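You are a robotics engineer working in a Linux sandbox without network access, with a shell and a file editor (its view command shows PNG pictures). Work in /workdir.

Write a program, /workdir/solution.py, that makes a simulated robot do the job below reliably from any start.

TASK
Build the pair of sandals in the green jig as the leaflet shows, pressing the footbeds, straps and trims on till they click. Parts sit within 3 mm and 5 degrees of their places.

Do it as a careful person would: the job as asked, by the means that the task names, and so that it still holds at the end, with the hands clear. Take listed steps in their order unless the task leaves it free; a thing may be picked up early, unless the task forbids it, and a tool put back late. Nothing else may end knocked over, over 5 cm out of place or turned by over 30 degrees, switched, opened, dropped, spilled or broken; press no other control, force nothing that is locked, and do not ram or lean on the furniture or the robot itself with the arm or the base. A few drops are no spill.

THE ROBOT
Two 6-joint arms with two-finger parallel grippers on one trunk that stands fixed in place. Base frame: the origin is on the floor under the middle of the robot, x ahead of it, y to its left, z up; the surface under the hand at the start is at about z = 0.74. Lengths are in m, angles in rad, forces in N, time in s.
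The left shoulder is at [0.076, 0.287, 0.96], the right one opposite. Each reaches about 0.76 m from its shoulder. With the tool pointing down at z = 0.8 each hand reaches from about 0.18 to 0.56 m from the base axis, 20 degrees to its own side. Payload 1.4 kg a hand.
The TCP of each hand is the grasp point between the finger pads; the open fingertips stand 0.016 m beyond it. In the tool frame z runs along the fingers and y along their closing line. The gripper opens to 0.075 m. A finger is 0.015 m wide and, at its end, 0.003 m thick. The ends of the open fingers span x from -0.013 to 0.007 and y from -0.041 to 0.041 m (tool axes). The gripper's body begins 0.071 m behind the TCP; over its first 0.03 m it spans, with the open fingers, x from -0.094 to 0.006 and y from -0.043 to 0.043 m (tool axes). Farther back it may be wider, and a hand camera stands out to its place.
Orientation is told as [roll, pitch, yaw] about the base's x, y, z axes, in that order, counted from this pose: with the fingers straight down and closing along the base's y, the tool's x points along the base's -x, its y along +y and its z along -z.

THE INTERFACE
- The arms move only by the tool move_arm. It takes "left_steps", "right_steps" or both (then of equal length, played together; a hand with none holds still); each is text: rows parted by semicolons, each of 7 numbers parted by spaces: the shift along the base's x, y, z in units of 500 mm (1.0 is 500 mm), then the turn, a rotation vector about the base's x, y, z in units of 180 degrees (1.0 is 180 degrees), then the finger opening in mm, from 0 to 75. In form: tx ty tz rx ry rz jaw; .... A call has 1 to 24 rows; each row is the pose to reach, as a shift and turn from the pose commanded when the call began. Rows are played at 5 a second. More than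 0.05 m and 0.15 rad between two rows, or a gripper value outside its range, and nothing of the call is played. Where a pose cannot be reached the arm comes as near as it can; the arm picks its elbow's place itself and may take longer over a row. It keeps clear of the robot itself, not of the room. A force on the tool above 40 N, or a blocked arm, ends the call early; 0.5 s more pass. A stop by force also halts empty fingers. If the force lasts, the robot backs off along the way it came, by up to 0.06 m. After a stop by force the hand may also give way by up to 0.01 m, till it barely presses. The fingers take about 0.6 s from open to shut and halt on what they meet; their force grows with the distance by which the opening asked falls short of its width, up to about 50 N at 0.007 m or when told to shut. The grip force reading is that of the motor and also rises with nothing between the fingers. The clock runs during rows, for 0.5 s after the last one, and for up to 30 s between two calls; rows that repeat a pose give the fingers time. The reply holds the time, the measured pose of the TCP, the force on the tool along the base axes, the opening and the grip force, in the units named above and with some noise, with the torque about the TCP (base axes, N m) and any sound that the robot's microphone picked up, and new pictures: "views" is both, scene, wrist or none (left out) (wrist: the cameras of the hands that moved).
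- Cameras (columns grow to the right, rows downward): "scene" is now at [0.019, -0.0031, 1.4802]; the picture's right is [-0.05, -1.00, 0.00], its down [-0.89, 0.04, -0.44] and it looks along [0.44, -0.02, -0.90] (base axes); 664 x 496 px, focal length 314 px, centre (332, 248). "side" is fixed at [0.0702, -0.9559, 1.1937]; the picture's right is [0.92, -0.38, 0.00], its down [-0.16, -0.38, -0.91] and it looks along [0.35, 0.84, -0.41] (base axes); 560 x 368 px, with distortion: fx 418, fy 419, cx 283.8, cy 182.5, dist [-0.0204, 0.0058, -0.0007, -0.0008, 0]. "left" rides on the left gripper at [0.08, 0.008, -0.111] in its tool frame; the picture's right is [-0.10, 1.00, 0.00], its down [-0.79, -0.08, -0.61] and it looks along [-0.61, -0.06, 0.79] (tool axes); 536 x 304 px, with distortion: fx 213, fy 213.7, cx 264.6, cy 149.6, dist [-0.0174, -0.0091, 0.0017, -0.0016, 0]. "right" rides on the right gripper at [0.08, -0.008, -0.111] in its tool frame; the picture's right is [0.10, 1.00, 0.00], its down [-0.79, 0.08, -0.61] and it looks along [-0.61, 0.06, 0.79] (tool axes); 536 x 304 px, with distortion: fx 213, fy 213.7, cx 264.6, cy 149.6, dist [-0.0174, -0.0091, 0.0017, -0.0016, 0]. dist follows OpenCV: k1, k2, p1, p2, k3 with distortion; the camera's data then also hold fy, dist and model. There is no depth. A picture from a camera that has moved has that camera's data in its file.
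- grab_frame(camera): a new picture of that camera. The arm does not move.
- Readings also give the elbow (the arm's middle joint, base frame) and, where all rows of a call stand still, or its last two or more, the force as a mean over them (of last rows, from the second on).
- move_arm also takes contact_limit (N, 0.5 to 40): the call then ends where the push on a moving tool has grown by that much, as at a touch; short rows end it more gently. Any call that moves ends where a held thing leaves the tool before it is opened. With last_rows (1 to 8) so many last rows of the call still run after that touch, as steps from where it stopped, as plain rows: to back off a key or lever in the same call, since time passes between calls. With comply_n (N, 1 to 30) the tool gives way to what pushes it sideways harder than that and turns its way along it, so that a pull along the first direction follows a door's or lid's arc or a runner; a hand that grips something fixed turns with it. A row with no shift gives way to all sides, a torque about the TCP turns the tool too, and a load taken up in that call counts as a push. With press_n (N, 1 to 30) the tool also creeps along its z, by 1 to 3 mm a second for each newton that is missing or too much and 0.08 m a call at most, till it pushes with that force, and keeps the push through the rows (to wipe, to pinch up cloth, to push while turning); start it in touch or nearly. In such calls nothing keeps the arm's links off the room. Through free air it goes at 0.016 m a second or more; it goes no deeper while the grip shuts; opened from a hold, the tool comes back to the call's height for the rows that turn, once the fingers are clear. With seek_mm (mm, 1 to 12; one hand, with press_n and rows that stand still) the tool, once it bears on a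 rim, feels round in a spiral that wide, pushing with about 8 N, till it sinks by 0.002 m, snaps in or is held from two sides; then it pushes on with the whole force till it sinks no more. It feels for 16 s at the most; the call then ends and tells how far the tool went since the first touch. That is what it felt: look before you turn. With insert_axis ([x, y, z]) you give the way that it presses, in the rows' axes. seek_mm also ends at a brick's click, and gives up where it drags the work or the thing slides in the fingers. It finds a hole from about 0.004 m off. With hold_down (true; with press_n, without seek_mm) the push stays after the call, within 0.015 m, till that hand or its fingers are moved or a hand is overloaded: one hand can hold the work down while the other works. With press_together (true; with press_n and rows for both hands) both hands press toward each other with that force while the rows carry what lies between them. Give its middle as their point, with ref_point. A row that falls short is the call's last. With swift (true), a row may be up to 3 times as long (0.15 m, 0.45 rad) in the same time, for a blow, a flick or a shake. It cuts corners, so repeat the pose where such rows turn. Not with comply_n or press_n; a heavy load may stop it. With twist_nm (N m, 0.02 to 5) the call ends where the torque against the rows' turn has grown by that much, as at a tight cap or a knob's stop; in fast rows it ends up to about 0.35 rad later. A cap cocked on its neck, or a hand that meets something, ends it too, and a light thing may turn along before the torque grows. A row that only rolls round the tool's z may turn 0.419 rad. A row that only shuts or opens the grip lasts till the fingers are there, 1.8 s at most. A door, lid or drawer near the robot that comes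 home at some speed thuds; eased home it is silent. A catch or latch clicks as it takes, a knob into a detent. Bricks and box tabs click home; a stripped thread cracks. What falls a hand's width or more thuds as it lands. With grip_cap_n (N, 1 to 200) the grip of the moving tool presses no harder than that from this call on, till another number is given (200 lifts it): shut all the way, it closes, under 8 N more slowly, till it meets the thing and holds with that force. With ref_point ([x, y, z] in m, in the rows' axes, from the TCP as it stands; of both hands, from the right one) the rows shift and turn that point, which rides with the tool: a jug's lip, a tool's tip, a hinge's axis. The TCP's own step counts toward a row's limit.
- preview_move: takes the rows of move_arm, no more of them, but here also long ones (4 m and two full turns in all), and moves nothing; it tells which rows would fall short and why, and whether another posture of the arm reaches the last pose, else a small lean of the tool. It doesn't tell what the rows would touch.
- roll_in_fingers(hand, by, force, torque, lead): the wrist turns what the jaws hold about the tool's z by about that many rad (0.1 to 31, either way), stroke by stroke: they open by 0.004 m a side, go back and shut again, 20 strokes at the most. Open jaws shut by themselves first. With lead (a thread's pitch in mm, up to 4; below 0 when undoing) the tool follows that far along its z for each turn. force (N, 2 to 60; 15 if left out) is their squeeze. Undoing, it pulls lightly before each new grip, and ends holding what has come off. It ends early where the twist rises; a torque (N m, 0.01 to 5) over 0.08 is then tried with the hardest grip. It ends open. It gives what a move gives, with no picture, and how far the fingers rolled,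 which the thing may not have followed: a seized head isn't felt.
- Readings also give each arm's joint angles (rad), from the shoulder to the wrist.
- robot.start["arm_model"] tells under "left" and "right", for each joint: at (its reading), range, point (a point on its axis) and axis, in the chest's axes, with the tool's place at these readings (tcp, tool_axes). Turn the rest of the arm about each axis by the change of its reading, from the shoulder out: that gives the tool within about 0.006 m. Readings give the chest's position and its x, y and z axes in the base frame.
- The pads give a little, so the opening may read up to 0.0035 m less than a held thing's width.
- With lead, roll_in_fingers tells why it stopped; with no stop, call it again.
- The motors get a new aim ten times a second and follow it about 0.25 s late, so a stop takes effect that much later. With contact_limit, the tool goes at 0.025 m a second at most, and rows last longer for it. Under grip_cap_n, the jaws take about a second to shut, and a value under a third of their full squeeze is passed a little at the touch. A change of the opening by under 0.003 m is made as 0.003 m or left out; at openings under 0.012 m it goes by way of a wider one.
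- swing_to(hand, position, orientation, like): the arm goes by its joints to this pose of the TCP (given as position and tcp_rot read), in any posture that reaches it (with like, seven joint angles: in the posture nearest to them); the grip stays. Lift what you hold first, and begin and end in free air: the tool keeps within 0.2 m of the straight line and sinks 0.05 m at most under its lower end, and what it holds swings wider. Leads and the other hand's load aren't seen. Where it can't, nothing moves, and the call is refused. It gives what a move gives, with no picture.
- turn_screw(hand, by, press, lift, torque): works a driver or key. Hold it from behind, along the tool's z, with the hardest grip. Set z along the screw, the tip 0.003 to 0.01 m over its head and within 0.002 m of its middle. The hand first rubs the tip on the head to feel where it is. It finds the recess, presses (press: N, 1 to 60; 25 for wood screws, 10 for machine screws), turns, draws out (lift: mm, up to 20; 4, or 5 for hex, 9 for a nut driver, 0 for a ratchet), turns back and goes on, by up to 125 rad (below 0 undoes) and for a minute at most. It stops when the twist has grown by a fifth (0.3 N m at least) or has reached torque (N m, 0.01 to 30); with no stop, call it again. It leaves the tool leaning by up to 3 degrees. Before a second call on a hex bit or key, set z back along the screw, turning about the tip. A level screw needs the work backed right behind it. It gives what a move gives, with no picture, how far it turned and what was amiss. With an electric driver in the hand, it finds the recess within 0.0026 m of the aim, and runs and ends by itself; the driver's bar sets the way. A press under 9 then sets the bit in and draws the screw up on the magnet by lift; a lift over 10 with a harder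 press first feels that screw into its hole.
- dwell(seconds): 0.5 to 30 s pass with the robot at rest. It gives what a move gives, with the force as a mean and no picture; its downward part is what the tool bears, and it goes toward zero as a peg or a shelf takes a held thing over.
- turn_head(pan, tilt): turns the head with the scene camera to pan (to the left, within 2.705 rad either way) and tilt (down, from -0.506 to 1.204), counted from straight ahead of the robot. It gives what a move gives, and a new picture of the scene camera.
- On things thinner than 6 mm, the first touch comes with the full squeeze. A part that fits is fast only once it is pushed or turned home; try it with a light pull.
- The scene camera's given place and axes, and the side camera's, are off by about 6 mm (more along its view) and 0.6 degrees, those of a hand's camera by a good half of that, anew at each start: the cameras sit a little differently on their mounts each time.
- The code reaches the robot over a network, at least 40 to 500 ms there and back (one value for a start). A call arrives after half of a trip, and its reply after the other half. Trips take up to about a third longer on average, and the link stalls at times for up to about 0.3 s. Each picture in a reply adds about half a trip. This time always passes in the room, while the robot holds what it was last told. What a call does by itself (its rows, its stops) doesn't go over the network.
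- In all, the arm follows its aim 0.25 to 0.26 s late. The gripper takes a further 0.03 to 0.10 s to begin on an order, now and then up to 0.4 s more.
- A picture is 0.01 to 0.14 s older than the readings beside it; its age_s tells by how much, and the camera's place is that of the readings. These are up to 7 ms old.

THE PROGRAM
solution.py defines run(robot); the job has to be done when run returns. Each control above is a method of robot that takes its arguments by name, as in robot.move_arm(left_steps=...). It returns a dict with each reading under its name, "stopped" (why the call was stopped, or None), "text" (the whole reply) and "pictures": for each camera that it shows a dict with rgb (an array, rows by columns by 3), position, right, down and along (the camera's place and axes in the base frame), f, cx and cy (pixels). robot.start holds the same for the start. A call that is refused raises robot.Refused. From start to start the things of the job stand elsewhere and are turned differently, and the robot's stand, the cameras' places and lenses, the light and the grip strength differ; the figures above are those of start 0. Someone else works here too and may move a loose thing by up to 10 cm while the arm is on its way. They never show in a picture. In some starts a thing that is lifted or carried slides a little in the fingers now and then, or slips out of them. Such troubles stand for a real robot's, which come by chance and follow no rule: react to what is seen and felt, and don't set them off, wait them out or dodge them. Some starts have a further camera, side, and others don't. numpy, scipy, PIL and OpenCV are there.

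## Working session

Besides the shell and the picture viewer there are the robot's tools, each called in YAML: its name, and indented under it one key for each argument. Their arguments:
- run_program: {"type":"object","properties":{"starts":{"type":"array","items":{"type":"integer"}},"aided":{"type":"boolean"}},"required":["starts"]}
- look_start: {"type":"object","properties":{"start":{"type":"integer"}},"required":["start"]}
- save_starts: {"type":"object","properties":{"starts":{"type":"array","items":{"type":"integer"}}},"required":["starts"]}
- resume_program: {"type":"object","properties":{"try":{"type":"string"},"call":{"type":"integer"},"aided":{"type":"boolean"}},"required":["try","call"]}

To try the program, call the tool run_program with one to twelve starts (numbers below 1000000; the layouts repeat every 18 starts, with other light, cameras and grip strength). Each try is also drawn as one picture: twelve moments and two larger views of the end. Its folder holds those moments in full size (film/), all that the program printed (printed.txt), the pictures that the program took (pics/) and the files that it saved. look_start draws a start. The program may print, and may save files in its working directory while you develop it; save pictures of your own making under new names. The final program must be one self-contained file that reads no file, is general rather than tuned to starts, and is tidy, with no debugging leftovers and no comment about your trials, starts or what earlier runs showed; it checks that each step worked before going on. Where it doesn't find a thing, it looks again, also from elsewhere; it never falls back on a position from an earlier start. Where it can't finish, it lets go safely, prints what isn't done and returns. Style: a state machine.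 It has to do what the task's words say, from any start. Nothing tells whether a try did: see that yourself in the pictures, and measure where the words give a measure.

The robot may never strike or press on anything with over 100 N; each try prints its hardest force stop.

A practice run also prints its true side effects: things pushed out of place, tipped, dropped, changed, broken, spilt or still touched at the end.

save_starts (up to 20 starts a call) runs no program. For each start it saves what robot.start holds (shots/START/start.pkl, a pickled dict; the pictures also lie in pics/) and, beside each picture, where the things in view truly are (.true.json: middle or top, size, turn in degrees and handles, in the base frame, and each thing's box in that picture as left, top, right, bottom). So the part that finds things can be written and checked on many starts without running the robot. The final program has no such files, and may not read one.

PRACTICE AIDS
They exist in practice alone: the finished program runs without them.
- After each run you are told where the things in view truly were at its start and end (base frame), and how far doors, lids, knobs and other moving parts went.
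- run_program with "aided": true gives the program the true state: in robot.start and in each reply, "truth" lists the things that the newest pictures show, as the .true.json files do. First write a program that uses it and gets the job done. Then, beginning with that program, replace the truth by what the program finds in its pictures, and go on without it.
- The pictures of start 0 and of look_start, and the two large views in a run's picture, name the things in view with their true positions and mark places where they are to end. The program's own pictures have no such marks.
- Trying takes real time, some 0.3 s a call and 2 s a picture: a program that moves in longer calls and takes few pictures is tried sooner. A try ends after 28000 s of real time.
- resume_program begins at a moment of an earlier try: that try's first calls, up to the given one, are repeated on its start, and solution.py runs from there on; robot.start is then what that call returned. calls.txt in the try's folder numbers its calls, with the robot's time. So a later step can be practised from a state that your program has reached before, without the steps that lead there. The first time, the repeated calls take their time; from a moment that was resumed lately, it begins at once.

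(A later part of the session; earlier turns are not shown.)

View /workdir/v/a.png

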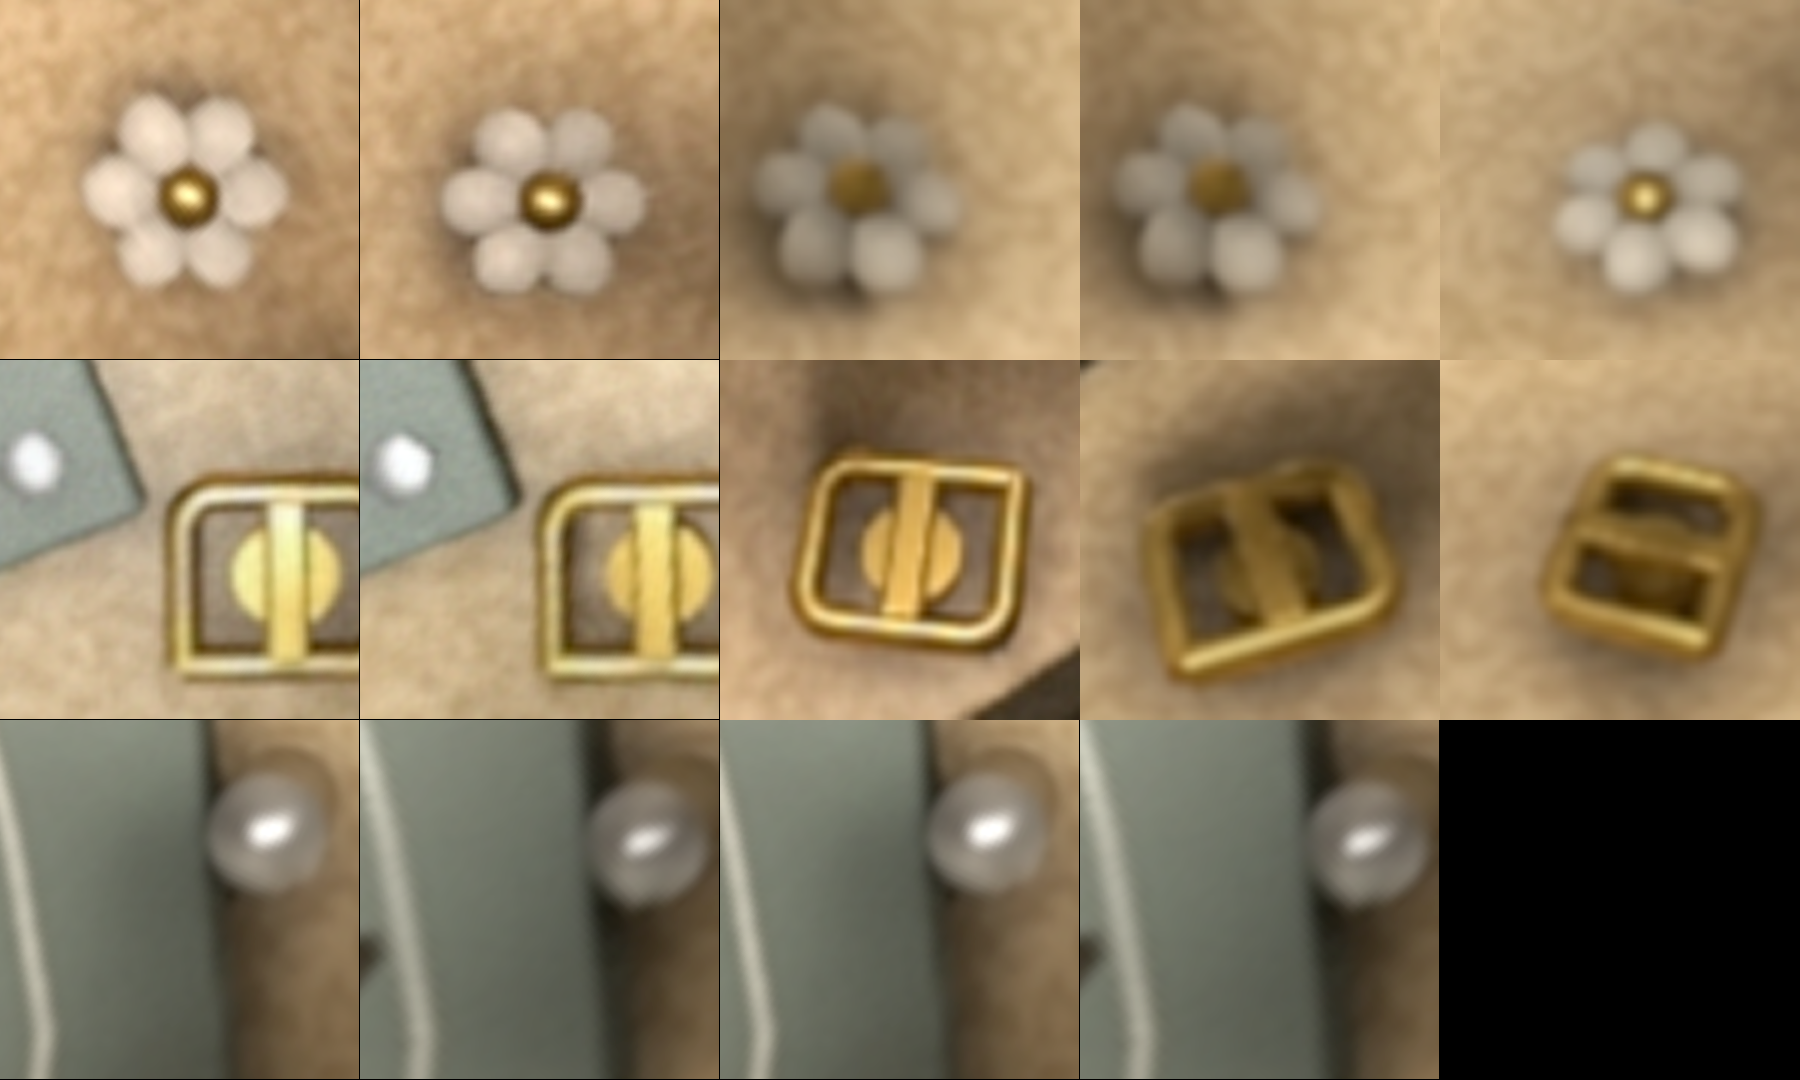

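View /workdir/v/b.png

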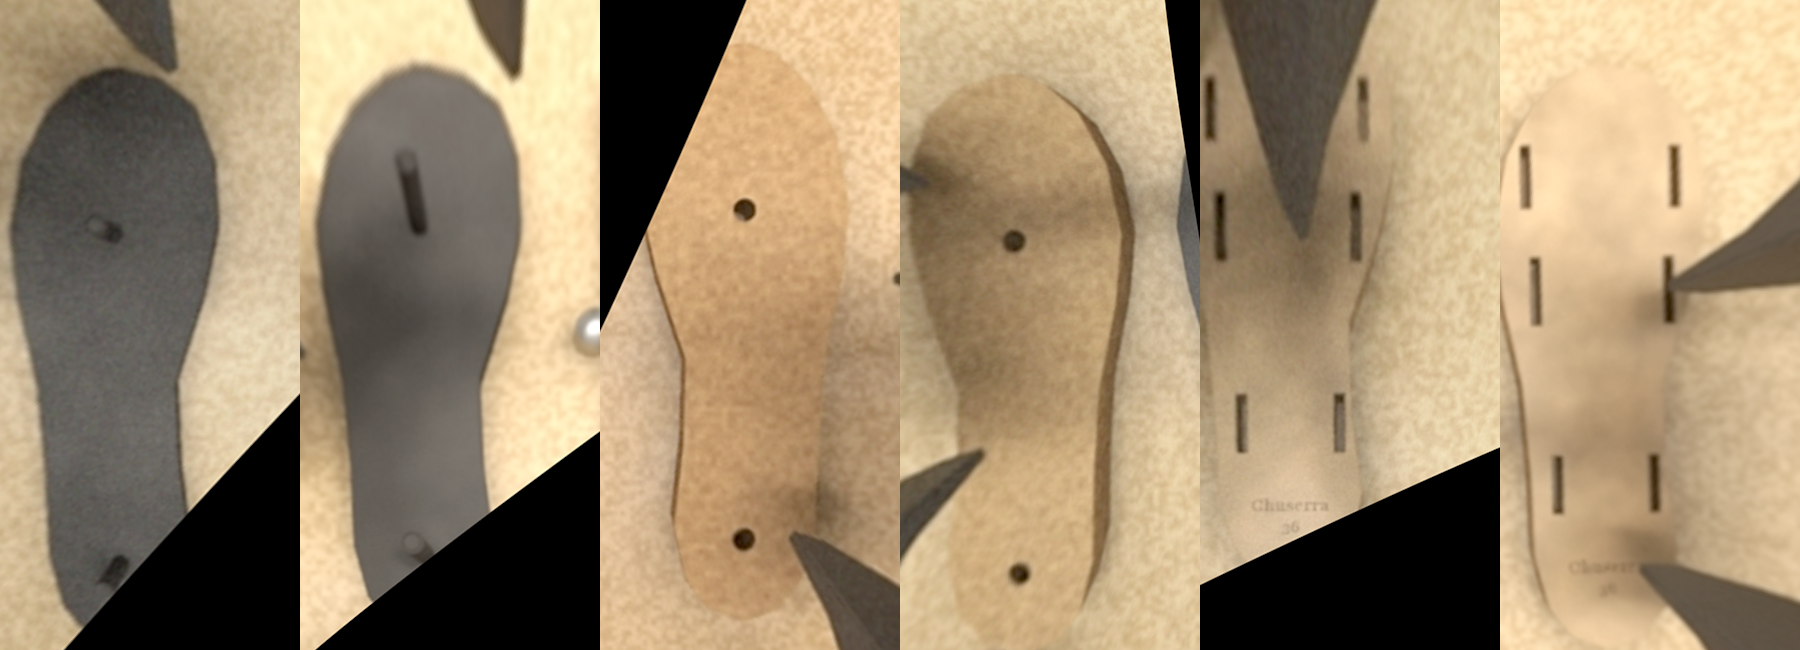

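```bash
cd /workdir && ls && wc -l src/* x/*.py && cat build.py
```

```text
ba1.pkl
ba2.pkl
build.py
core.py
k1.py
k2.py
k3.py
k4.py
mont.py
pics
runs
shots
show.py
solution.py
src
start0
v
views.pkl
x
   79 src/a_geometry.py
  106 src/c_mesh.py
   25 src/d_parts.py
  239 src/e_vision.py
   57 x/ba1.py
   31 x/ba2.py
   35 x/cv0.py
   11 x/e1.py
   43 x/e2.py
   42 x/e3.py
   11 x/k5.py
   14 x/k6.py
   20 x/k7.py
   41 x/kin1.py
   29 x/kin2.py
   32 x/kin3.py
   31 x/kin4.py
   69 x/lib0.py
  915 total
import glob,sys
src=''.join(open(f).read() for f in sorted(glob.glob('/workdir/src/[a-z]_*.py')))
open('/workdir/core.py','w').write(src)
```

```bash
cd /workdir && cat src/a_geometry.py src/c_mesh.py src/d_parts.py src/e_vision.py
```

```text
import itertools
from dataclasses import dataclass, field

import cv2
import numpy as np
from scipy import ndimage
from scipy.spatial import cKDTree
from scipy.spatial.transform import Rotation

cv2.setNumThreads(1)

MM = 0.001
DEG = np.pi / 180
TABLE = 0.74
SIDES = (1, -1)
NAMES = {1: "left", -1: "right"}


# ---------------------------------------------------------------- rigid motions

def pose(rotation=np.eye(3), position=(0, 0, 0)):
    matrix = np.eye(4)
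    matrix[:3, :3] = rotation
    matrix[:3, 3] = position
    return matrix


def shift(x=0.0, y=0.0, z=0.0):
    return pose(position=(x, y, z))


def turn(x=0.0, y=0.0, z=0.0):
    """The turn about a rotation vector, as a pose."""
    return pose(cv2.Rodrigues(np.array([x, y, z], float))[0])


def invert(matrix):
    return pose(matrix[:3, :3].T, -matrix[:3, :3].T @ matrix[:3, 3])


def apply(matrix, points):
    return np.asarray(points) @ matrix[:3, :3].T + matrix[:3, 3]


def from_vector(vector):
    return shift(*vector[:3]) @ turn(*vector[3:])


def to_vector(matrix):
    return np.r_[matrix[:3, 3], Rotation.from_matrix(matrix[:3, :3]).as_rotvec()]


def offset(start, end):
    """Shift and rotation vector from one pose to another, in the base axes."""
    return np.r_[end[:3, 3] - start[:3, 3], to_vector(end @ invert(start))[3:]]


def displaced(start, vector):
    """The pose shifted, and turned about its own origin, in the base axes."""
    return pose(turn(*vector[3:])[:3, :3] @ start[:3, :3], start[:3, 3] + vector[:3])


def heading(matrix):
    return np.arctan2(matrix[1, 0], matrix[0, 0])


def norm(vectors):
    return np.linalg.norm(vectors, axis=-1)


def spread(shifts, turns):
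    """Uncertainty of a pose along and about its own axes, in mm and degrees."""
    return np.diag(np.r_[np.broadcast_to(shifts, 3) * MM, np.broadcast_to(turns, 3) * DEG])


def reframe(matrix):
    """Maps small motions told in the frame `matrix` to the frame that `matrix` is told in."""
    rotation, position = matrix[:3, :3], matrix[:3, 3]
    return np.block([[rotation, np.cross(position, rotation.T).T], [np.zeros((3, 3)), rotation]])


# ---------------------------------------------------------------- surfaces

class Shape:
    """A triangle mesh with a colour for each face, made of lofts and flat marks."""

    def __init__(self, pieces):
        points, faces, colours = [], [], []
        for vertices, triangles, material in pieces:
            faces.append(np.array(triangles) + sum(map(len, points)))
            points.append(vertices)
            colours += [COLOURS[material]] * len(triangles)
        self.points, self.faces = np.vstack(points), np.vstack(faces)
        self.colours = np.array(colours)
        corners = self.points[self.faces]
        normals = np.cross(corners[:, 1] - corners[:, 0], corners[:, 2] - corners[:, 0])
        self.normals = normals / np.maximum(norm(normals), 1e-15)[:, None]
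        owners = {}
        for index, face in enumerate(self.faces.tolist()):
            for pair in zip(face, face[1:] + face[:1]):
                owners.setdefault(tuple(sorted(pair)), []).append(index)
        self.edges = np.array(list(owners))
        self.edge_faces = np.array([(found[0], found[-1]) for found in owners.values()])
        first, second = self.edge_faces.T
        self.sharp = (first == second) | ((self.normals[first] * self.normals[second]).sum(1) < 0.6)

    def shades(self, placement):
        """Each face's colour, lit from above, as a share of the bench's colour."""
        rise = (self.normals @ placement[2, :3])[:, None]
        top, wall = self.colours[:, 0], self.colours[:, 1]
        return np.where(rise > 0, wall + (top - wall) * rise, wall * (1 + 0.3 * rise))


def fan(ring):
    """Triangles that fill a simple polygon in the xy plane, by clipping its ears."""
    def area(a, b, c):
        return (b[0] - a[0]) * (c[1] - a[1]) - (b[1] - a[1]) * (c[0] - a[0])

    left = list(range(len(ring)))
    sense = np.sign(sum(area(ring[0], a, b) for a, b in zip(ring[1:], ring[2:])))
    triangles = []
    while len(left) > 3:
        for k in range(len(left)):
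            ear = [left[k - 1], left[k], left[(k + 1) % len(left)]]
            a, b, c = ring[ear]
            if sense * area(a, b, c) > 0 and not any(
                    min(sense * area(*side, ring[i]) for side in ((a, b), (b, c), (c, a))) > 0
                    for i in left if i not in ear):
                break
        triangles.append(ear)
        left.remove(ear[1])
    return np.array(triangles + [left])


def loft(rings, material):
    """A closed solid through rings of equally many points, given in mm."""
    rings = np.array(rings, float) * MM
    count, size = rings.shape[:2]
    cap = fan(rings[0]) if size > 4 else np.array([[0, 1, 2], [0, 2, 3]])
    triangles = [*cap[:, ::-1], *(cap + (count - 1) * size)]
    for ring, k in itertools.product(range(count - 1), range(size)):
        a, b = ring * size + k, ring * size + (k + 1) % size
        triangles += [(a, b, b + size), (a, b + size, a + size)]
    points, triangles = rings.reshape(-1, 3), np.array(triangles)
    inside_out = np.linalg.det(points[triangles]).sum() < 0
    return points, triangles[:, ::-1] if inside_out else triangles, material


def level(outline, height):
    return np.c_[outline, np.full(len(outline), height)]


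def prism(outline, bottom, top, material):
    return loft([level(outline, bottom), level(outline, top)], material)


def mark(outline, height, material):
    """A flat patch that faces up, just over a surface."""
    points = level(outline, height + 0.05) * MM
    triangles = fan(points)
    a, b, c = points[triangles[0]]
    return points, triangles if np.cross(b - a, c - a)[2] > 0 else triangles[:, ::-1], material


def circle(radius, centre=(0, 0), corners=12):
    angles = np.arange(corners) * 2 * np.pi / corners
    return np.c_[np.cos(angles), np.sin(angles)] * radius + centre


def rectangle(x0, x1, y0, y1):
    return np.array([(x0, y0), (x1, y0), (x1, y1), (x0, y1)], float)


def turned_solid(profile, centre, material, corners=12):
    """A solid of revolution from (radius, height) pairs."""
    return loft([level(circle(r, centre, corners), z) for r, z in profile], material)


def border(line, width, closed=False):
    """The line moved to its right by `width`, with mitred corners."""
    ends = (line[-1], line[0]) if closed else (2 * line[0] - line[1], 2 * line[-1] - line[-2])
    steps = np.diff(np.vstack([ends[0], line, ends[1]]), axis=0)
    normals = steps[:, ::-1] * (1, -1) / norm(steps)[:, None]
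    mitres = (normals[1:] + normals[:-1]) / (1 + (normals[1:] * normals[:-1]).sum(1))[:, None]
    return line + mitres * np.reshape(width, (-1, 1))


# ---------------------------------------------------------------- the parts, in mm
# A part's frame: x toward the toe, y to the left, z up from its underside, as it sits in the sandal.

COLOURS = {
    "jig": ((0.55, 0.72, 0.90), (0.25, 0.30, 0.33)),
    "line": ((1.02, 1.20, 1.55), (1.02, 1.20, 1.55)),
    "brass": ((0.65, 0.62, 0.35), (0.50, 0.42, 0.22)),
    "steel": ((0.80, 0.92, 1.25), (0.45, 0.45, 0.50)),
    "outsole": ((0.27, 0.31, 0.43), (0.13, 0.13, 0.15)),
    "cork": ((0.92, 0.84, 0.77), (0.48, 0.38, 0.30)),
    "footbed": ((1.00, 0.97, 0.98), (0.52, 0.42, 0.36)),
    "hole": ((0.15, 0.11, 0.08), (0.15, 0.11, 0.08)),
    "toe": ((0.65, 0.28, 0.38), (0.40, 0.15, 0.15)),
    "instep": ((0.85, 0.90, 1.03), (0.52, 0.50, 0.50)),
    "ankle": ((0.25, 0.34, 0.62), (0.17, 0.19, 0.27)),
    "petal": ((0.98, 1.12, 1.42), (0.62, 0.62, 0.70)),
    "gripper": ((0.25, 0.29, 0.40), (0.17, 0.18, 0.22)),
}

SOLE = np.array([(117.5, 0), (112.8, 14), (101.0, 27), (79.9, 38), (51.7, 43.3), (23.5, 40.4), (-11.7, 33.2),
                 (-47.0, 30.6), (-79.9, 29.4), (-101.0, 23.9), (-112.3, 14.7), (-117.5, 0), (-112.3, -14.7),
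                 (-101.0, -23.9), (-79.9, -28.5), (-47.0, -24.8), (-11.7, -23.8), (23.5, -35.5), (51.7, -42.3),
                 (79.9, -41.0), (101.0, -33.6), (112.8, -19.6)])


# ---------------------------------------------------------------- fitting shapes to pictures

STEP = 0.5
TEMPLATE = np.arange(-3.25, 3.3, STEP)
CHANNELS = np.array([[1, 1, 1], [6, -6, 0], [0, 6, -6]]) / 3


class Picture:
    """One camera picture with its lens, its pose and the gripper parts that stand before it."""

    def __init__(self, data):
        self.rgb = np.asarray(data["rgb"], np.float32)
        self.size = np.array(self.rgb.shape[1::-1])
        self.focal = np.array([data["f"], data.get("fy", data["f"])], float)
        self.centre = np.array([data["cx"], data["cy"]], float)
        self.lens = np.array(data.get("dist", np.zeros(5)), float)
        axes = np.c_[data["right"], data["down"], data["along"]]
        self.pose = pose(Rotation.from_matrix(axes).as_matrix(), data["position"])
        self.blocked = np.zeros(self.rgb.shape[:2], np.uint8)

    def pixels(self, local):
        """Pixels of points told in the camera's frame."""
        x, y = np.moveaxis(np.clip(local[..., :2] / np.maximum(local[..., 2:], 1e-3), -1.7, 1.7), -1, 0)
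        k1, k2, p1, p2, _ = self.lens
        r = np.minimum(x * x + y * y, 2.8)
        gain = 1 + k1 * r + k2 * r * r
        return np.stack([x * gain + 2 * p1 * x * y + p2 * (r + 2 * x * x),
                         y * gain + p1 * (r + 2 * y * y) + 2 * p2 * x * y], -1) * self.focal + self.centre

    def project(self, points):
        return self.pixels(apply(invert(self.pose), points))

    def sees(self, pixels, margin=2):
        inside = ((pixels >= margin) & (pixels <= self.size - 1 - margin)).all(-1)
        u, v = np.moveaxis(np.clip(np.rint(pixels), 0, self.size - 1).astype(int), -1, 0)
        return inside & (self.blocked[v, u] == 0)

    def block(self, points, margin):
        """Leaves out what lies behind the convex hull of these points."""
        local = apply(invert(self.pose), points)
        if (local[:, 2] > 0.02).sum() > 2:
            hull = cv2.convexHull(np.rint(self.pixels(local[local[:, 2] > 0.02])).astype(np.int32))
            cv2.fillConvexPoly(self.blocked, hull, 1)
            cv2.polylines(self.blocked, [hull], True, 1, 2 * margin + 1)

    def sample(self, pixels):
        grid = pixels.reshape(len(pixels), -1, 2).astype(np.float32)
        values = cv2.remap(self.rgb, grid, None, cv2.INTER_LINEAR, borderMode=cv2.BORDER_REPLICATE)
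        return values.reshape(*pixels.shape[:-1], 3)


def cast(camera, bodies, rays):
    """Inverse depth and expected colour along rays (x, y, 1) of a camera; the bench lies behind all."""
    corners, colours = [], []
    for shape, placement in bodies:
        corners.append(apply(invert(camera) @ placement, shape.points)[shape.faces])
        colours.append(shape.shades(placement))
    corners, colours = np.vstack(corners), np.vstack(colours)
    volume = np.linalg.det(corners)
    keep = (volume < -1e-14) & (corners[..., 2].max(1) > 0.01)
    corners, colours, volume = corners[keep], colours[keep], volume[keep]
    flat = corners[..., :2] / np.maximum(corners[..., 2:], 1e-4)
    low, high = flat.min(1), flat.max(1)
    weights = np.cross(np.roll(corners, -1, 1), np.roll(corners, -2, 1)) / volume[:, None, None]
    nearness, seen = np.zeros(len(rays)), np.ones((len(rays), 3))
    cells = np.floor(rays[:, :2] / 0.15) @ (1000, 1)
    for cell in np.unique(cells):
        chosen = np.flatnonzero(cells == cell)
        bundle = rays[chosen]
        near = np.flatnonzero(((high >= bundle[:, :2].min(0)) & (low <= bundle[:, :2].max(0))).all(1))
        if len(near):
            a, b, c = (bundle @ weights[near, k].T for k in range(3))
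            hits = np.where((a >= 0) & (b >= 0) & (c >= 0), a + b + c, 0)
            nearness[chosen] = hits.max(1)
            seen[chosen] = np.where(nearness[chosen, None] > 0, colours[near[hits.argmax(1)]], 1)
    return nearness, seen


class Contour:
    """Points on the visible edges of bodies, and how well the picture shows each edge beside its point."""

    def __init__(self, picture, bodies, others=(), count=350):
        self.picture = picture
        ends, index = self.edges(bodies)
        spans = norm(np.diff(picture.pixels(ends), axis=1)[:, 0])
        total = np.r_[0, np.cumsum(spans)]
        pitch = max(1.5, total[-1] / count)
        marks = np.arange(pitch / 2, total[-1], pitch)
        edge = np.searchsorted(total, marks) - 1
        share = (marks - total[edge]) / spans[edge]
        direction = ends[edge, 1] - ends[edge, 0]
        local = ends[edge, 0] + direction * share[:, None]
        pixels = picture.pixels(local)
        tangent = picture.pixels(local + direction * 0.01) - pixels
        tangent /= np.maximum(norm(tangent), 1e-9)[:, None]
        self.local, self.pixels, self.normal = local, pixels, tangent[:, ::-1] * (1, -1)
        self.source = np.c_[index[edge], share]
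        self.pitch = pitch
        self.keep(picture.sees(pixels, 4) & (local[:, 2] > 0.03) & (norm(tangent) > 0.5))
        if len(self.local):
            self.expect([*bodies, *others])

    def edges(self, bodies):
        ends, index = [], []
        for number, (shape, placement) in enumerate(bodies):
            relative = invert(self.picture.pose) @ placement
            local = apply(relative, shape.points)
            facing = ((shape.normals @ relative[:3, :3].T) * local[shape.faces[:, 0]]).sum(1) < 0
            first, second = facing[shape.edge_faces].T
            drawn = (first != second) | (shape.sharp & first)
            drawn &= local[shape.edges, 2].max(1) > 0.03
            ends.append(local[shape.edges[drawn]])
            index.append(np.c_[np.full(drawn.sum(), number), shape.edges[drawn]])
        return np.vstack(ends), np.vstack(index)

    def keep(self, chosen):
        for name in ("local", "pixels", "normal", "source"):
            setattr(self, name, getattr(self, name)[chosen])

    def expect(self, bodies):
        """Drops hidden points, and keeps the change of colour that is due across each of the others."""
        rays = self.local / self.local[:, 2:]
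        nearness, _ = cast(self.picture.pose, bodies, rays)
        shown = nearness < 1 / (self.local[:, 2] - 1 * MM)
        self.keep(shown)
        across = np.c_[self.normal / self.picture.focal, np.zeros(shown.sum())]
        fans = rays[shown, None] + across[:, None] * TEMPLATE[:, None]
        colours = cast(self.picture.pose, bodies, fans.reshape(-1, 3))[1].reshape(fans.shape)
        slope = ndimage.gaussian_filter1d(colours, 1.0 / STEP, axis=1, order=1, mode="nearest")
        slope /= colours.mean(1, keepdims=True) + 0.05
        weights = slope @ CHANNELS.T @ CHANNELS * np.exp(-TEMPLATE ** 2 / 10)[:, None]
        power = (weights * slope).sum((1, 2))
        strong = power > 0.003
        self.keep(strong)
        self.template = weights[strong] / power[strong, None, None]
        self.worth = power[strong] / (power[strong] + 0.015)

    def search(self, reach):
        """Rates each place across the edges, and finds the edge-like ones to a part of a pixel."""
        half = int(reach / STEP)
        self.places = np.arange(-half, half + 1) * STEP
        wide = np.arange(-half, half + len(TEMPLATE)) * STEP + TEMPLATE[0]
        line = self.pixels[:, None] + self.normal[:, None] * wide[:, None]
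        tangent = self.normal[:, None, ::-1] * (1, -1)
        colours = sum(self.picture.sample(line + tangent * k) for k in (-1.2, 0, 1.2)) / 3
        slope = ndimage.gaussian_filter1d(colours, 0.5 / STEP, axis=1, order=1, mode="nearest")
        windows = np.lib.stride_tricks.sliding_window_view(slope, len(TEMPLATE), axis=1)
        response = np.einsum("ntcs,nsc->ntc", windows, self.template)
        light = np.lib.stride_tricks.sliding_window_view(colours, len(TEMPLATE), axis=1).mean(-1) + 10
        clear = np.lib.stride_tricks.sliding_window_view(self.picture.sees(line), len(TEMPLATE), axis=1)
        before, match, after = ((np.roll(response, k, 1) / light).sum(-1) for k in (1, 0, -1))
        self.open = clear[..., 3:-3].all(-1)
        peak = (match > before) & (match >= after) & (match > 0.2) & self.open
        peak[:, [0, -1]] = False
        self.found = self.places + STEP * np.clip((after - before) / (4 * match - 2 * before - 2 * after + 1e-9), -1, 1)
        self.rating = np.where(peak, np.clip(match / 0.6, 0, 1) * np.clip(3 / np.maximum(match, 1), 0, 1), 0)

    def motion(self, frame):
        """How far each point moves across its edge for small motions of the frame, in pixels."""
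        relative = invert(self.picture.pose) @ frame
        arms = apply(invert(relative), self.local)
        slope = np.stack([((self.picture.pixels(self.local + axis * 1e-5) - self.pixels) * self.normal).sum(1)
                          for axis in relative[:3, :3].T], 1) / 1e-5
        return np.c_[slope, np.cross(arms, slope)]


@dataclass
class Estimate:
    """A pose, its uncertainty about its own axes, and the share of its edges that the picture bears out."""
    pose: np.ndarray
    doubt: np.ndarray
    support: float = 0.0
    length: float = 0.0


def settle(slopes, found, rating, worth, start, pull, widths):
    """Robust least squares from `start`: each point goes to the best edge near where it is due."""
    state, rows = start, np.arange(len(slopes))
    for width in widths:
        misses = found - (slopes @ state)[:, None]
        closeness = rating / (1 + (misses / width) ** 2) ** 2
        best = closeness.argmax(1)
        weights = worth * closeness[rows, best] / max(width, 0.6) ** 2
        information = slopes.T @ (slopes * weights[:, None]) + np.eye(len(state))
        state = np.linalg.solve(information, slopes.T @ (weights * found[rows, best]) + pull)
    agreement = (rating * np.exp(-(found - (slopes @ state)[:, None]) ** 2 / 1.3)).max(1)
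    return state, information, agreement


def fit(pictures, bodies, frame, doubt, others=(), rounds=3, count=350):
    """The pose of a frame that carries `bodies`, from its edges in pictures and a prior guess."""
    state = np.zeros(doubt.shape[1])
    information = np.eye(len(state))
    result = Estimate(frame, doubt)
    for attempt in range(rounds):
        placed = [(shape, result.pose @ placement) for shape, placement in bodies]
        contours = [Contour(picture, placed, others, count) for picture in pictures]
        contours = [contour for contour in contours if len(contour.local) > 5]
        if not contours:
            return Estimate(frame, doubt)
        slopes = np.vstack([contour.motion(result.pose) for contour in contours]) @ doubt
        reach = np.clip(2.5 * np.percentile(norm(slopes), 90) + 2, 4, 30) if attempt == 0 else 4
        for contour in contours:
            contour.search(reach)
        found, rating, worth, clear = (np.concatenate([getattr(contour, name) for contour in contours])
                                       for name in ("found", "rating", "worth", "open"))
        pitch = np.concatenate([np.full(len(contour.local), contour.pitch) for contour in contours])
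        worth = worth * np.minimum(pitch, 5) / 5
        starts = best_guesses(slopes, rating, worth, reach) if reach > 4 else [np.zeros(len(state))]
        widths = (2, 1.5, 1, 1, 0.6, 0.6) if attempt == 0 else (1.2, 0.8, 0.6, 0.5, 0.5)
        trials = [settle(slopes, found, rating, worth, start, -state, widths) for start in starts]
        step, information, agreement = max(
            trials, key=lambda trial: trial[2] @ worth - 0.25 * np.sum((state + trial[0]) ** 2))
        state = state + step
        judged = clear[:, clear.shape[1] // 2] * worth
        result = Estimate(frame @ from_vector(doubt @ state), doubt,
                          agreement @ judged / max(judged.sum(), 1e-9), judged.sum() * 5)
    result.doubt = doubt @ np.linalg.cholesky(np.linalg.inv(information))
    return result


def best_guesses(slopes, rating, worth, reach):
    """Starting points spread over the prior, chosen by how many edges they meet."""
    strengths, directions = np.linalg.svd(slopes / np.sqrt(len(slopes)), full_matrices=False)[1:]
    loose = directions[strengths > 0.7]
    guesses = np.random.default_rng(0).normal(size=(min(3000, 12 ** len(loose) + 20), len(loose))) * 1.2 @ loose
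    guesses[0] = 0
    width = np.clip(reach / 8, 1.0, 3.0)
    soft = np.minimum(ndimage.gaussian_filter1d(rating, width / STEP, axis=1) * 2.5 * width / STEP, 1)
    soft = np.pad(soft - soft.mean(1, keepdims=True), ((0, 0), (1, 1)))
    columns = np.clip(np.rint(guesses @ slopes.T / STEP).astype(int) + soft.shape[1] // 2, 0, soft.shape[1] - 1)
    scores = soft[np.arange(len(slopes)), columns] @ worth - 0.25 * (guesses ** 2).sum(1)
    chosen = [guesses[0]]
    for guess in guesses[np.argsort(-scores)[:60]]:
        if len(chosen) < 7 and all(np.std(slopes @ (guess - other)) > 1.5 for other in chosen):
            chosen.append(guess)
    return chosen
```

```bash
cd /workdir && cat x/lib0.py x/cv0.py x/e3.py
```

```text
import numpy as np, pickle, time, os
from scipy.spatial.transform import Rotation as Ro
np.set_printoptions(precision=4,suppress=True,linewidth=160)
R0=np.diag([-1.,1,-1])
def rv(v): return Ro.from_rotvec(v).as_matrix()
def lg(R): return Ro.from_matrix(R).as_rotvec()
def Rx(a): return rv([a,0,0])
def Ry(a): return rv([0,a,0])
def Rz(a): return rv([0,0,a])
def rpy(r,p,y): return Rz(y)@Ry(p)@Rx(r)@R0
RREF=np.array([[0,0,1.],[0,1,0],[-1,0,0]])
SG={'left':1,'right':-1}
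LO=np.array([-2.58,-1.536,0.035,-1.536,-1.536,-2.059]);HI=np.array([2.58,2.059,3.054,1.536,1.536,2.059])
def fk(h,q):
    R=Rz(q[0]);p=np.array([.06,.3*SG[h],.96])+R@[.02,0,0]
    R=R@Ry(q[1]);p=p+R@[0,0,.264]
    R=R@Ry(q[2]-np.pi/2);p=p+R@[.245,0,.06]
    R=R@Ry(q[3]);p=p+R@[.074,0,0]
    R=R@Rz(q[4])@Rx(q[5]);p=p+R@[.1663,0,-.044]
    return p,R@RREF
def q_of(h,j):
    s=SG[h];return np.array([-s*j[0],j[1],j[3],j[4],s*(j[5]-np.pi/2),-s*j[6]])
def ik(h,p,R):
    W=p-R@[.044,0,.1663]-[.06,.3*SG[h],.96]
    az=np.arctan2(W[1],W[0]);M=Rz(-az)@R@RREF.T
    b=np.arcsin(np.clip(M[1,0],-1,1));ph=np.arctan2(-M[2,0],M[0,0])
    N=(Ry(ph)@Rz(b)).T@M;ro=np.arctan2(N[2,1],N[1,1])
    r=np.hypot(W[0],W[1])-.02-.074*np.cos(ph);z=W[2]+.074*np.sin(ph)
    a,c=.264,np.hypot(.245,.06);d=np.hypot(r,z)
    cs=(d*d-a*a-c*c)/(2*a*c)
    if abs(cs)>1: return None
    e=np.arccos(cs);q2=np.arctan2(r,z)-np.arctan2(c*np.sin(e),a+c*np.cos(e))
    q3=e+np.arctan2(.06,.245)
    return np.array([az,q2,q3,ph-q2-q3+np.pi/2,b,ro])
def ok(q,m=0.03): return q is not None and np.all(q>LO+m) and np.all(q<HI-m)
class Bot:
    def __init__(s,robot):
        s.r=robot;s.log=[];s.last=robot.start;s.cmd={};s.jaw={}
        for h in SG: s.cmd[h]=s.pose(h);s.jaw[h]=75
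        s.rec('start',{},robot.start)
    def rec(s,n,a,o,tag=None):
        s.last=o;d=dict(o);s.log.append(dict(n=n,a=a,o=d,cmd={h:s.cmd[h] for h in SG},tag=tag,t=time.time()))
    def call(s,n,tag=None,**a):
        o=getattr(s.r,n)(**a);s.rec(n,a,o,tag);return o
    def pose(s,h): return np.array(s.last[h+'_position']),rpy(*s.last[h+'_tcp_rot'])
    def q(s,h): return q_of(h,s.last[h+'_joint angles'])
    def rows(s,h,poses,jaw=None,tag=None,**kw):
        if jaw is not None: s.jaw[h]=jaw
        while poses:
            ch,poses=poses[:24],poses[24:]
            p0,Rr=s.cmd[h]
            t='; '.join(' '.join('%.6f'%x for x in [*((p-p0)/.5),*(lg(R@Rr.T)/np.pi),s.jaw[h]]) for p,R in ch)
            s.cmd[h]=ch[-1]
            k=dict(kw)
            if poses: k.pop('views',None)
            o=s.call('move_arm',tag=tag,**{h+'_steps':t},**k)
            if o['stopped']: print('STOP',o['stopped']);s.cmd[h]=s.pose(h);break
        return o
    def line(s,h,p,R=None,step=.04,hold=0,**kw):
        p0,Rr=s.cmd[h];R=Rr if R is None else R;p=np.array(p,float);w=lg(R@Rr.T)
        n=int(max(1,np.ceil(np.linalg.norm(p-p0)/step),np.ceil(np.linalg.norm(w)/.13)))
        return s.rows(h,[(p0+(p-p0)*i/n,rv(w*i/n)@Rr) for i in range(1,n+1)]+[(p,R)]*hold,**kw)
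    def joint(s,h,p,R,hold=0,**kw):
        q0=ik(h,*s.cmd[h]);q1=ik(h,np.array(p,float),R);assert ok(q1,0),(p,q1)
        for n in range(1,200):
            P=[fk(h,q0+(q1-q0)*i/n) for i in range(n+1)]
            if all(np.linalg.norm(a[0]-b[0])<.045 and np.linalg.norm(lg(a[1]@b[1].T))<.14 for a,b in zip(P,P[1:])): break
        return s.rows(h,P[1:]+[P[-1]]*hold,**kw)
    def save(s): pickle.dump(s.log,open('log.pkl','wb'))
import sys;sys.path.insert(0,'/workdir/x')
from lib0 import *
import cv2
def T_(R,p):
    T=np.eye(4);T[:3,:3]=R;T[:3,3]=p;return T
def inv(T): return T_(T[:3,:3].T,-T[:3,:3].T@T[:3,3])
def ap(T,P): return np.asarray(P)@T[:3,:3].T+T[:3,3]
def ex(x): return T_(rv(x[3:6]),x[:3])
def ln(T): return np.r_[T[:3,3],lg(T[:3,:3])]
class Cam:
    def __init__(s,c):
        s.rgb=c['rgb'];s.f=np.array([c['f'],c.get('fy',c['f'])]);s.c=np.array([c['cx'],c['cy']]);s.k=np.array(c.get('dist',np.zeros(5)),float)
        s.T=T_(Ro.from_matrix(np.c_[c['right'],c['down'],c['along']]).as_matrix(),c['position']);s.h,s.w=s.rgb.shape[:2]
    def pc(s,P):
        z=np.maximum(P[...,2],1e-3);x=np.clip(P[...,0]/z,-1.8,1.8);y=np.clip(P[...,1]/z,-1.2,1.2);r=x*x+y*y;k=s.k;g=1+k[0]*r+k[1]*r*r+k[4]*r**3
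        return np.stack([x*g+2*k[2]*x*y+k[3]*(r+2*x*x),y*g+k[2]*(r+2*y*y)+2*k[3]*x*y],-1)*s.f+s.c
    def proj(s,P,T=None): return s.pc(ap(inv(s.T if T is None else T),P))
    def rays(s,uv):
        K=np.array([[s.f[0],0,s.c[0]],[0,s.f[1],s.c[1]],[0,0,1]])
        n=cv2.undistortPoints(np.array(uv,float).reshape(-1,1,2),K,s.k).reshape(-1,2);return np.c_[n,np.ones(len(n))]
    def hit(s,uv,z,T=None):
        T=s.T if T is None else T;d=s.rays(uv)@T[:3,:3].T;return T[:3,3]+d*((z-T[2,3])/d[:,2])[:,None]
    def ortho(s,x0,x1,y0,y1,z,res,T=None):
        X,Y=np.meshgrid(np.arange(x1,x0,-res),np.arange(y1,y0,-res),indexing='ij')
        uv=s.proj(np.stack([X,Y,X*0+z],-1),T).astype(np.float32);return cv2.remap(s.rgb,uv[...,0],uv[...,1],cv2.INTER_CUBIC)
def load(run): return pickle.load(open(f'/workdir/runs/{run}/log.pkl','rb'))
def wr(f,a): cv2.imwrite('/workdir/v/'+f,np.ascontiguousarray(a[...,::-1]))
def tile(ims,cols):
    h=max(i.shape[0] for i in ims);w=max(i.shape[1] for i in ims);W=np.zeros((h*((len(ims)+cols-1)//cols),w*cols,3),np.uint8)
    for k,i in enumerate(ims): W[h*(k//cols):h*(k//cols)+i.shape[0],w*(k%cols):w*(k%cols)+i.shape[1]]=i
    return W
def shots(L,pred):
    for i,e in enumerate(L):
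        if e['tag'] and pred(e['tag']):
            for h,c in e['o']['pictures'].items(): yield i,h,e,Cam(c)
import cv2
def green(o):
    c=o['pictures']['scene'];a=cv2.GaussianBlur(c['rgb'].astype(np.float32),(0,0),1.5)
    m=((a[...,1]>a[...,0]*1.02)&(a[...,1]>a[...,2]*.95)&(a[...,1]>60)).astype(np.uint8)
    v,u=np.nonzero(m);d=c['along']+np.outer((u-c['cx'])/c['f'],c['right'])+np.outer((v-c['cy'])/c['f'],c['down'])
    P=c['position']+d*((.745-c['position'][2])/d[:,2])[:,None]
    P=P[(abs(P[:,1])<.25)&(P[:,0]>.2)&(P[:,0]<.75)]
    m=np.median(P,0)
    for i in range(5): m=P[(abs(P-m)<.15).all(1)].mean(0)
    return m
HULL=np.array([[0,.04,.016],[0,-.04,.016],[-.094,.075,-.071],[-.094,-.075,-.071],[.11,.03,-.1],[.11,-.03,-.1]])
def sample(h,T,rng,d,zmin,tilt=.6,yawr=1.2,spread=.25):
    for k in range(5000):
        az=np.arctan2(T[1]-.3*SG[h],T[0]-.06)
        R=Rz(az)@Ry(-rng.uniform(-.4,1)*tilt)@Rx(rng.uniform(-.4,.4)*tilt)@Rz(-az+rng.uniform(-yawr,yawr))@R0
        e=rng.uniform(.3,.65);ray=np.array([-np.sin(e),rng.uniform(-spread,spread),np.cos(e)])
        p=T-R@(np.array([.08,0,-.111])+ray*rng.uniform(*d))
        H=p+HULL@R.T
        if ok(ik(h,p,R),.08) and H[:,2].min()>zmin and H[:,0].min()>.17: return p,R
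def tour(b,h,Ps,tag):
    while Ps:
        q=b.q(h);i=np.argmin([np.abs(ik(h,*P)-q).sum() for P in Ps]);p,R=Ps.pop(i)
        b.joint(h,p,R,views='wrist',hold=1,tag=tag)
PARK={h:([.12,.6*SG[h],1.0],rpy(0,0,1.3*SG[h])) for h in SG}

def run(robot):
    b=Bot(robot);rng=np.random.default_rng(1)
    try:
        for h in SG: b.joint(h,*PARK[h])
        o=b.call('turn_head',pan=0.0,tilt=1.0,tag='scene');J=green(o);J[0]=min(J[0],.5);print(J)
        for h in SG:
            tour(b,h,[sample(h,J+[rng.uniform(-.08,.02),rng.uniform(-.06,.06),0],rng,(.16,.3),.81) for i in range(10)],'jig')
            b.joint(h,[.36,.3*SG[h],.82],rpy(0,.3,0))
            for j in [75,60,45,30,15,0]: b.line(h,b.cmd[h][0],jaw=j,hold=4,views='wrist',tag='jaw')
            if h=='left':
              for jaw in [75,0]:
                for ro in [-1.57,-.8,0,.8,1.57]:
                    p=np.array([.52,-.05,.93]);R=Rz(-.9)@Ry(-1.25)@Rz(ro)@R0
                    if ok(ik(h,p,R)): b.joint(h,p,R,jaw=jaw,hold=3,views='scene',tag='grip')
                    else: print('no',ro)
            b.joint(h,*PARK[h],jaw=75)
    finally: b.save()
```

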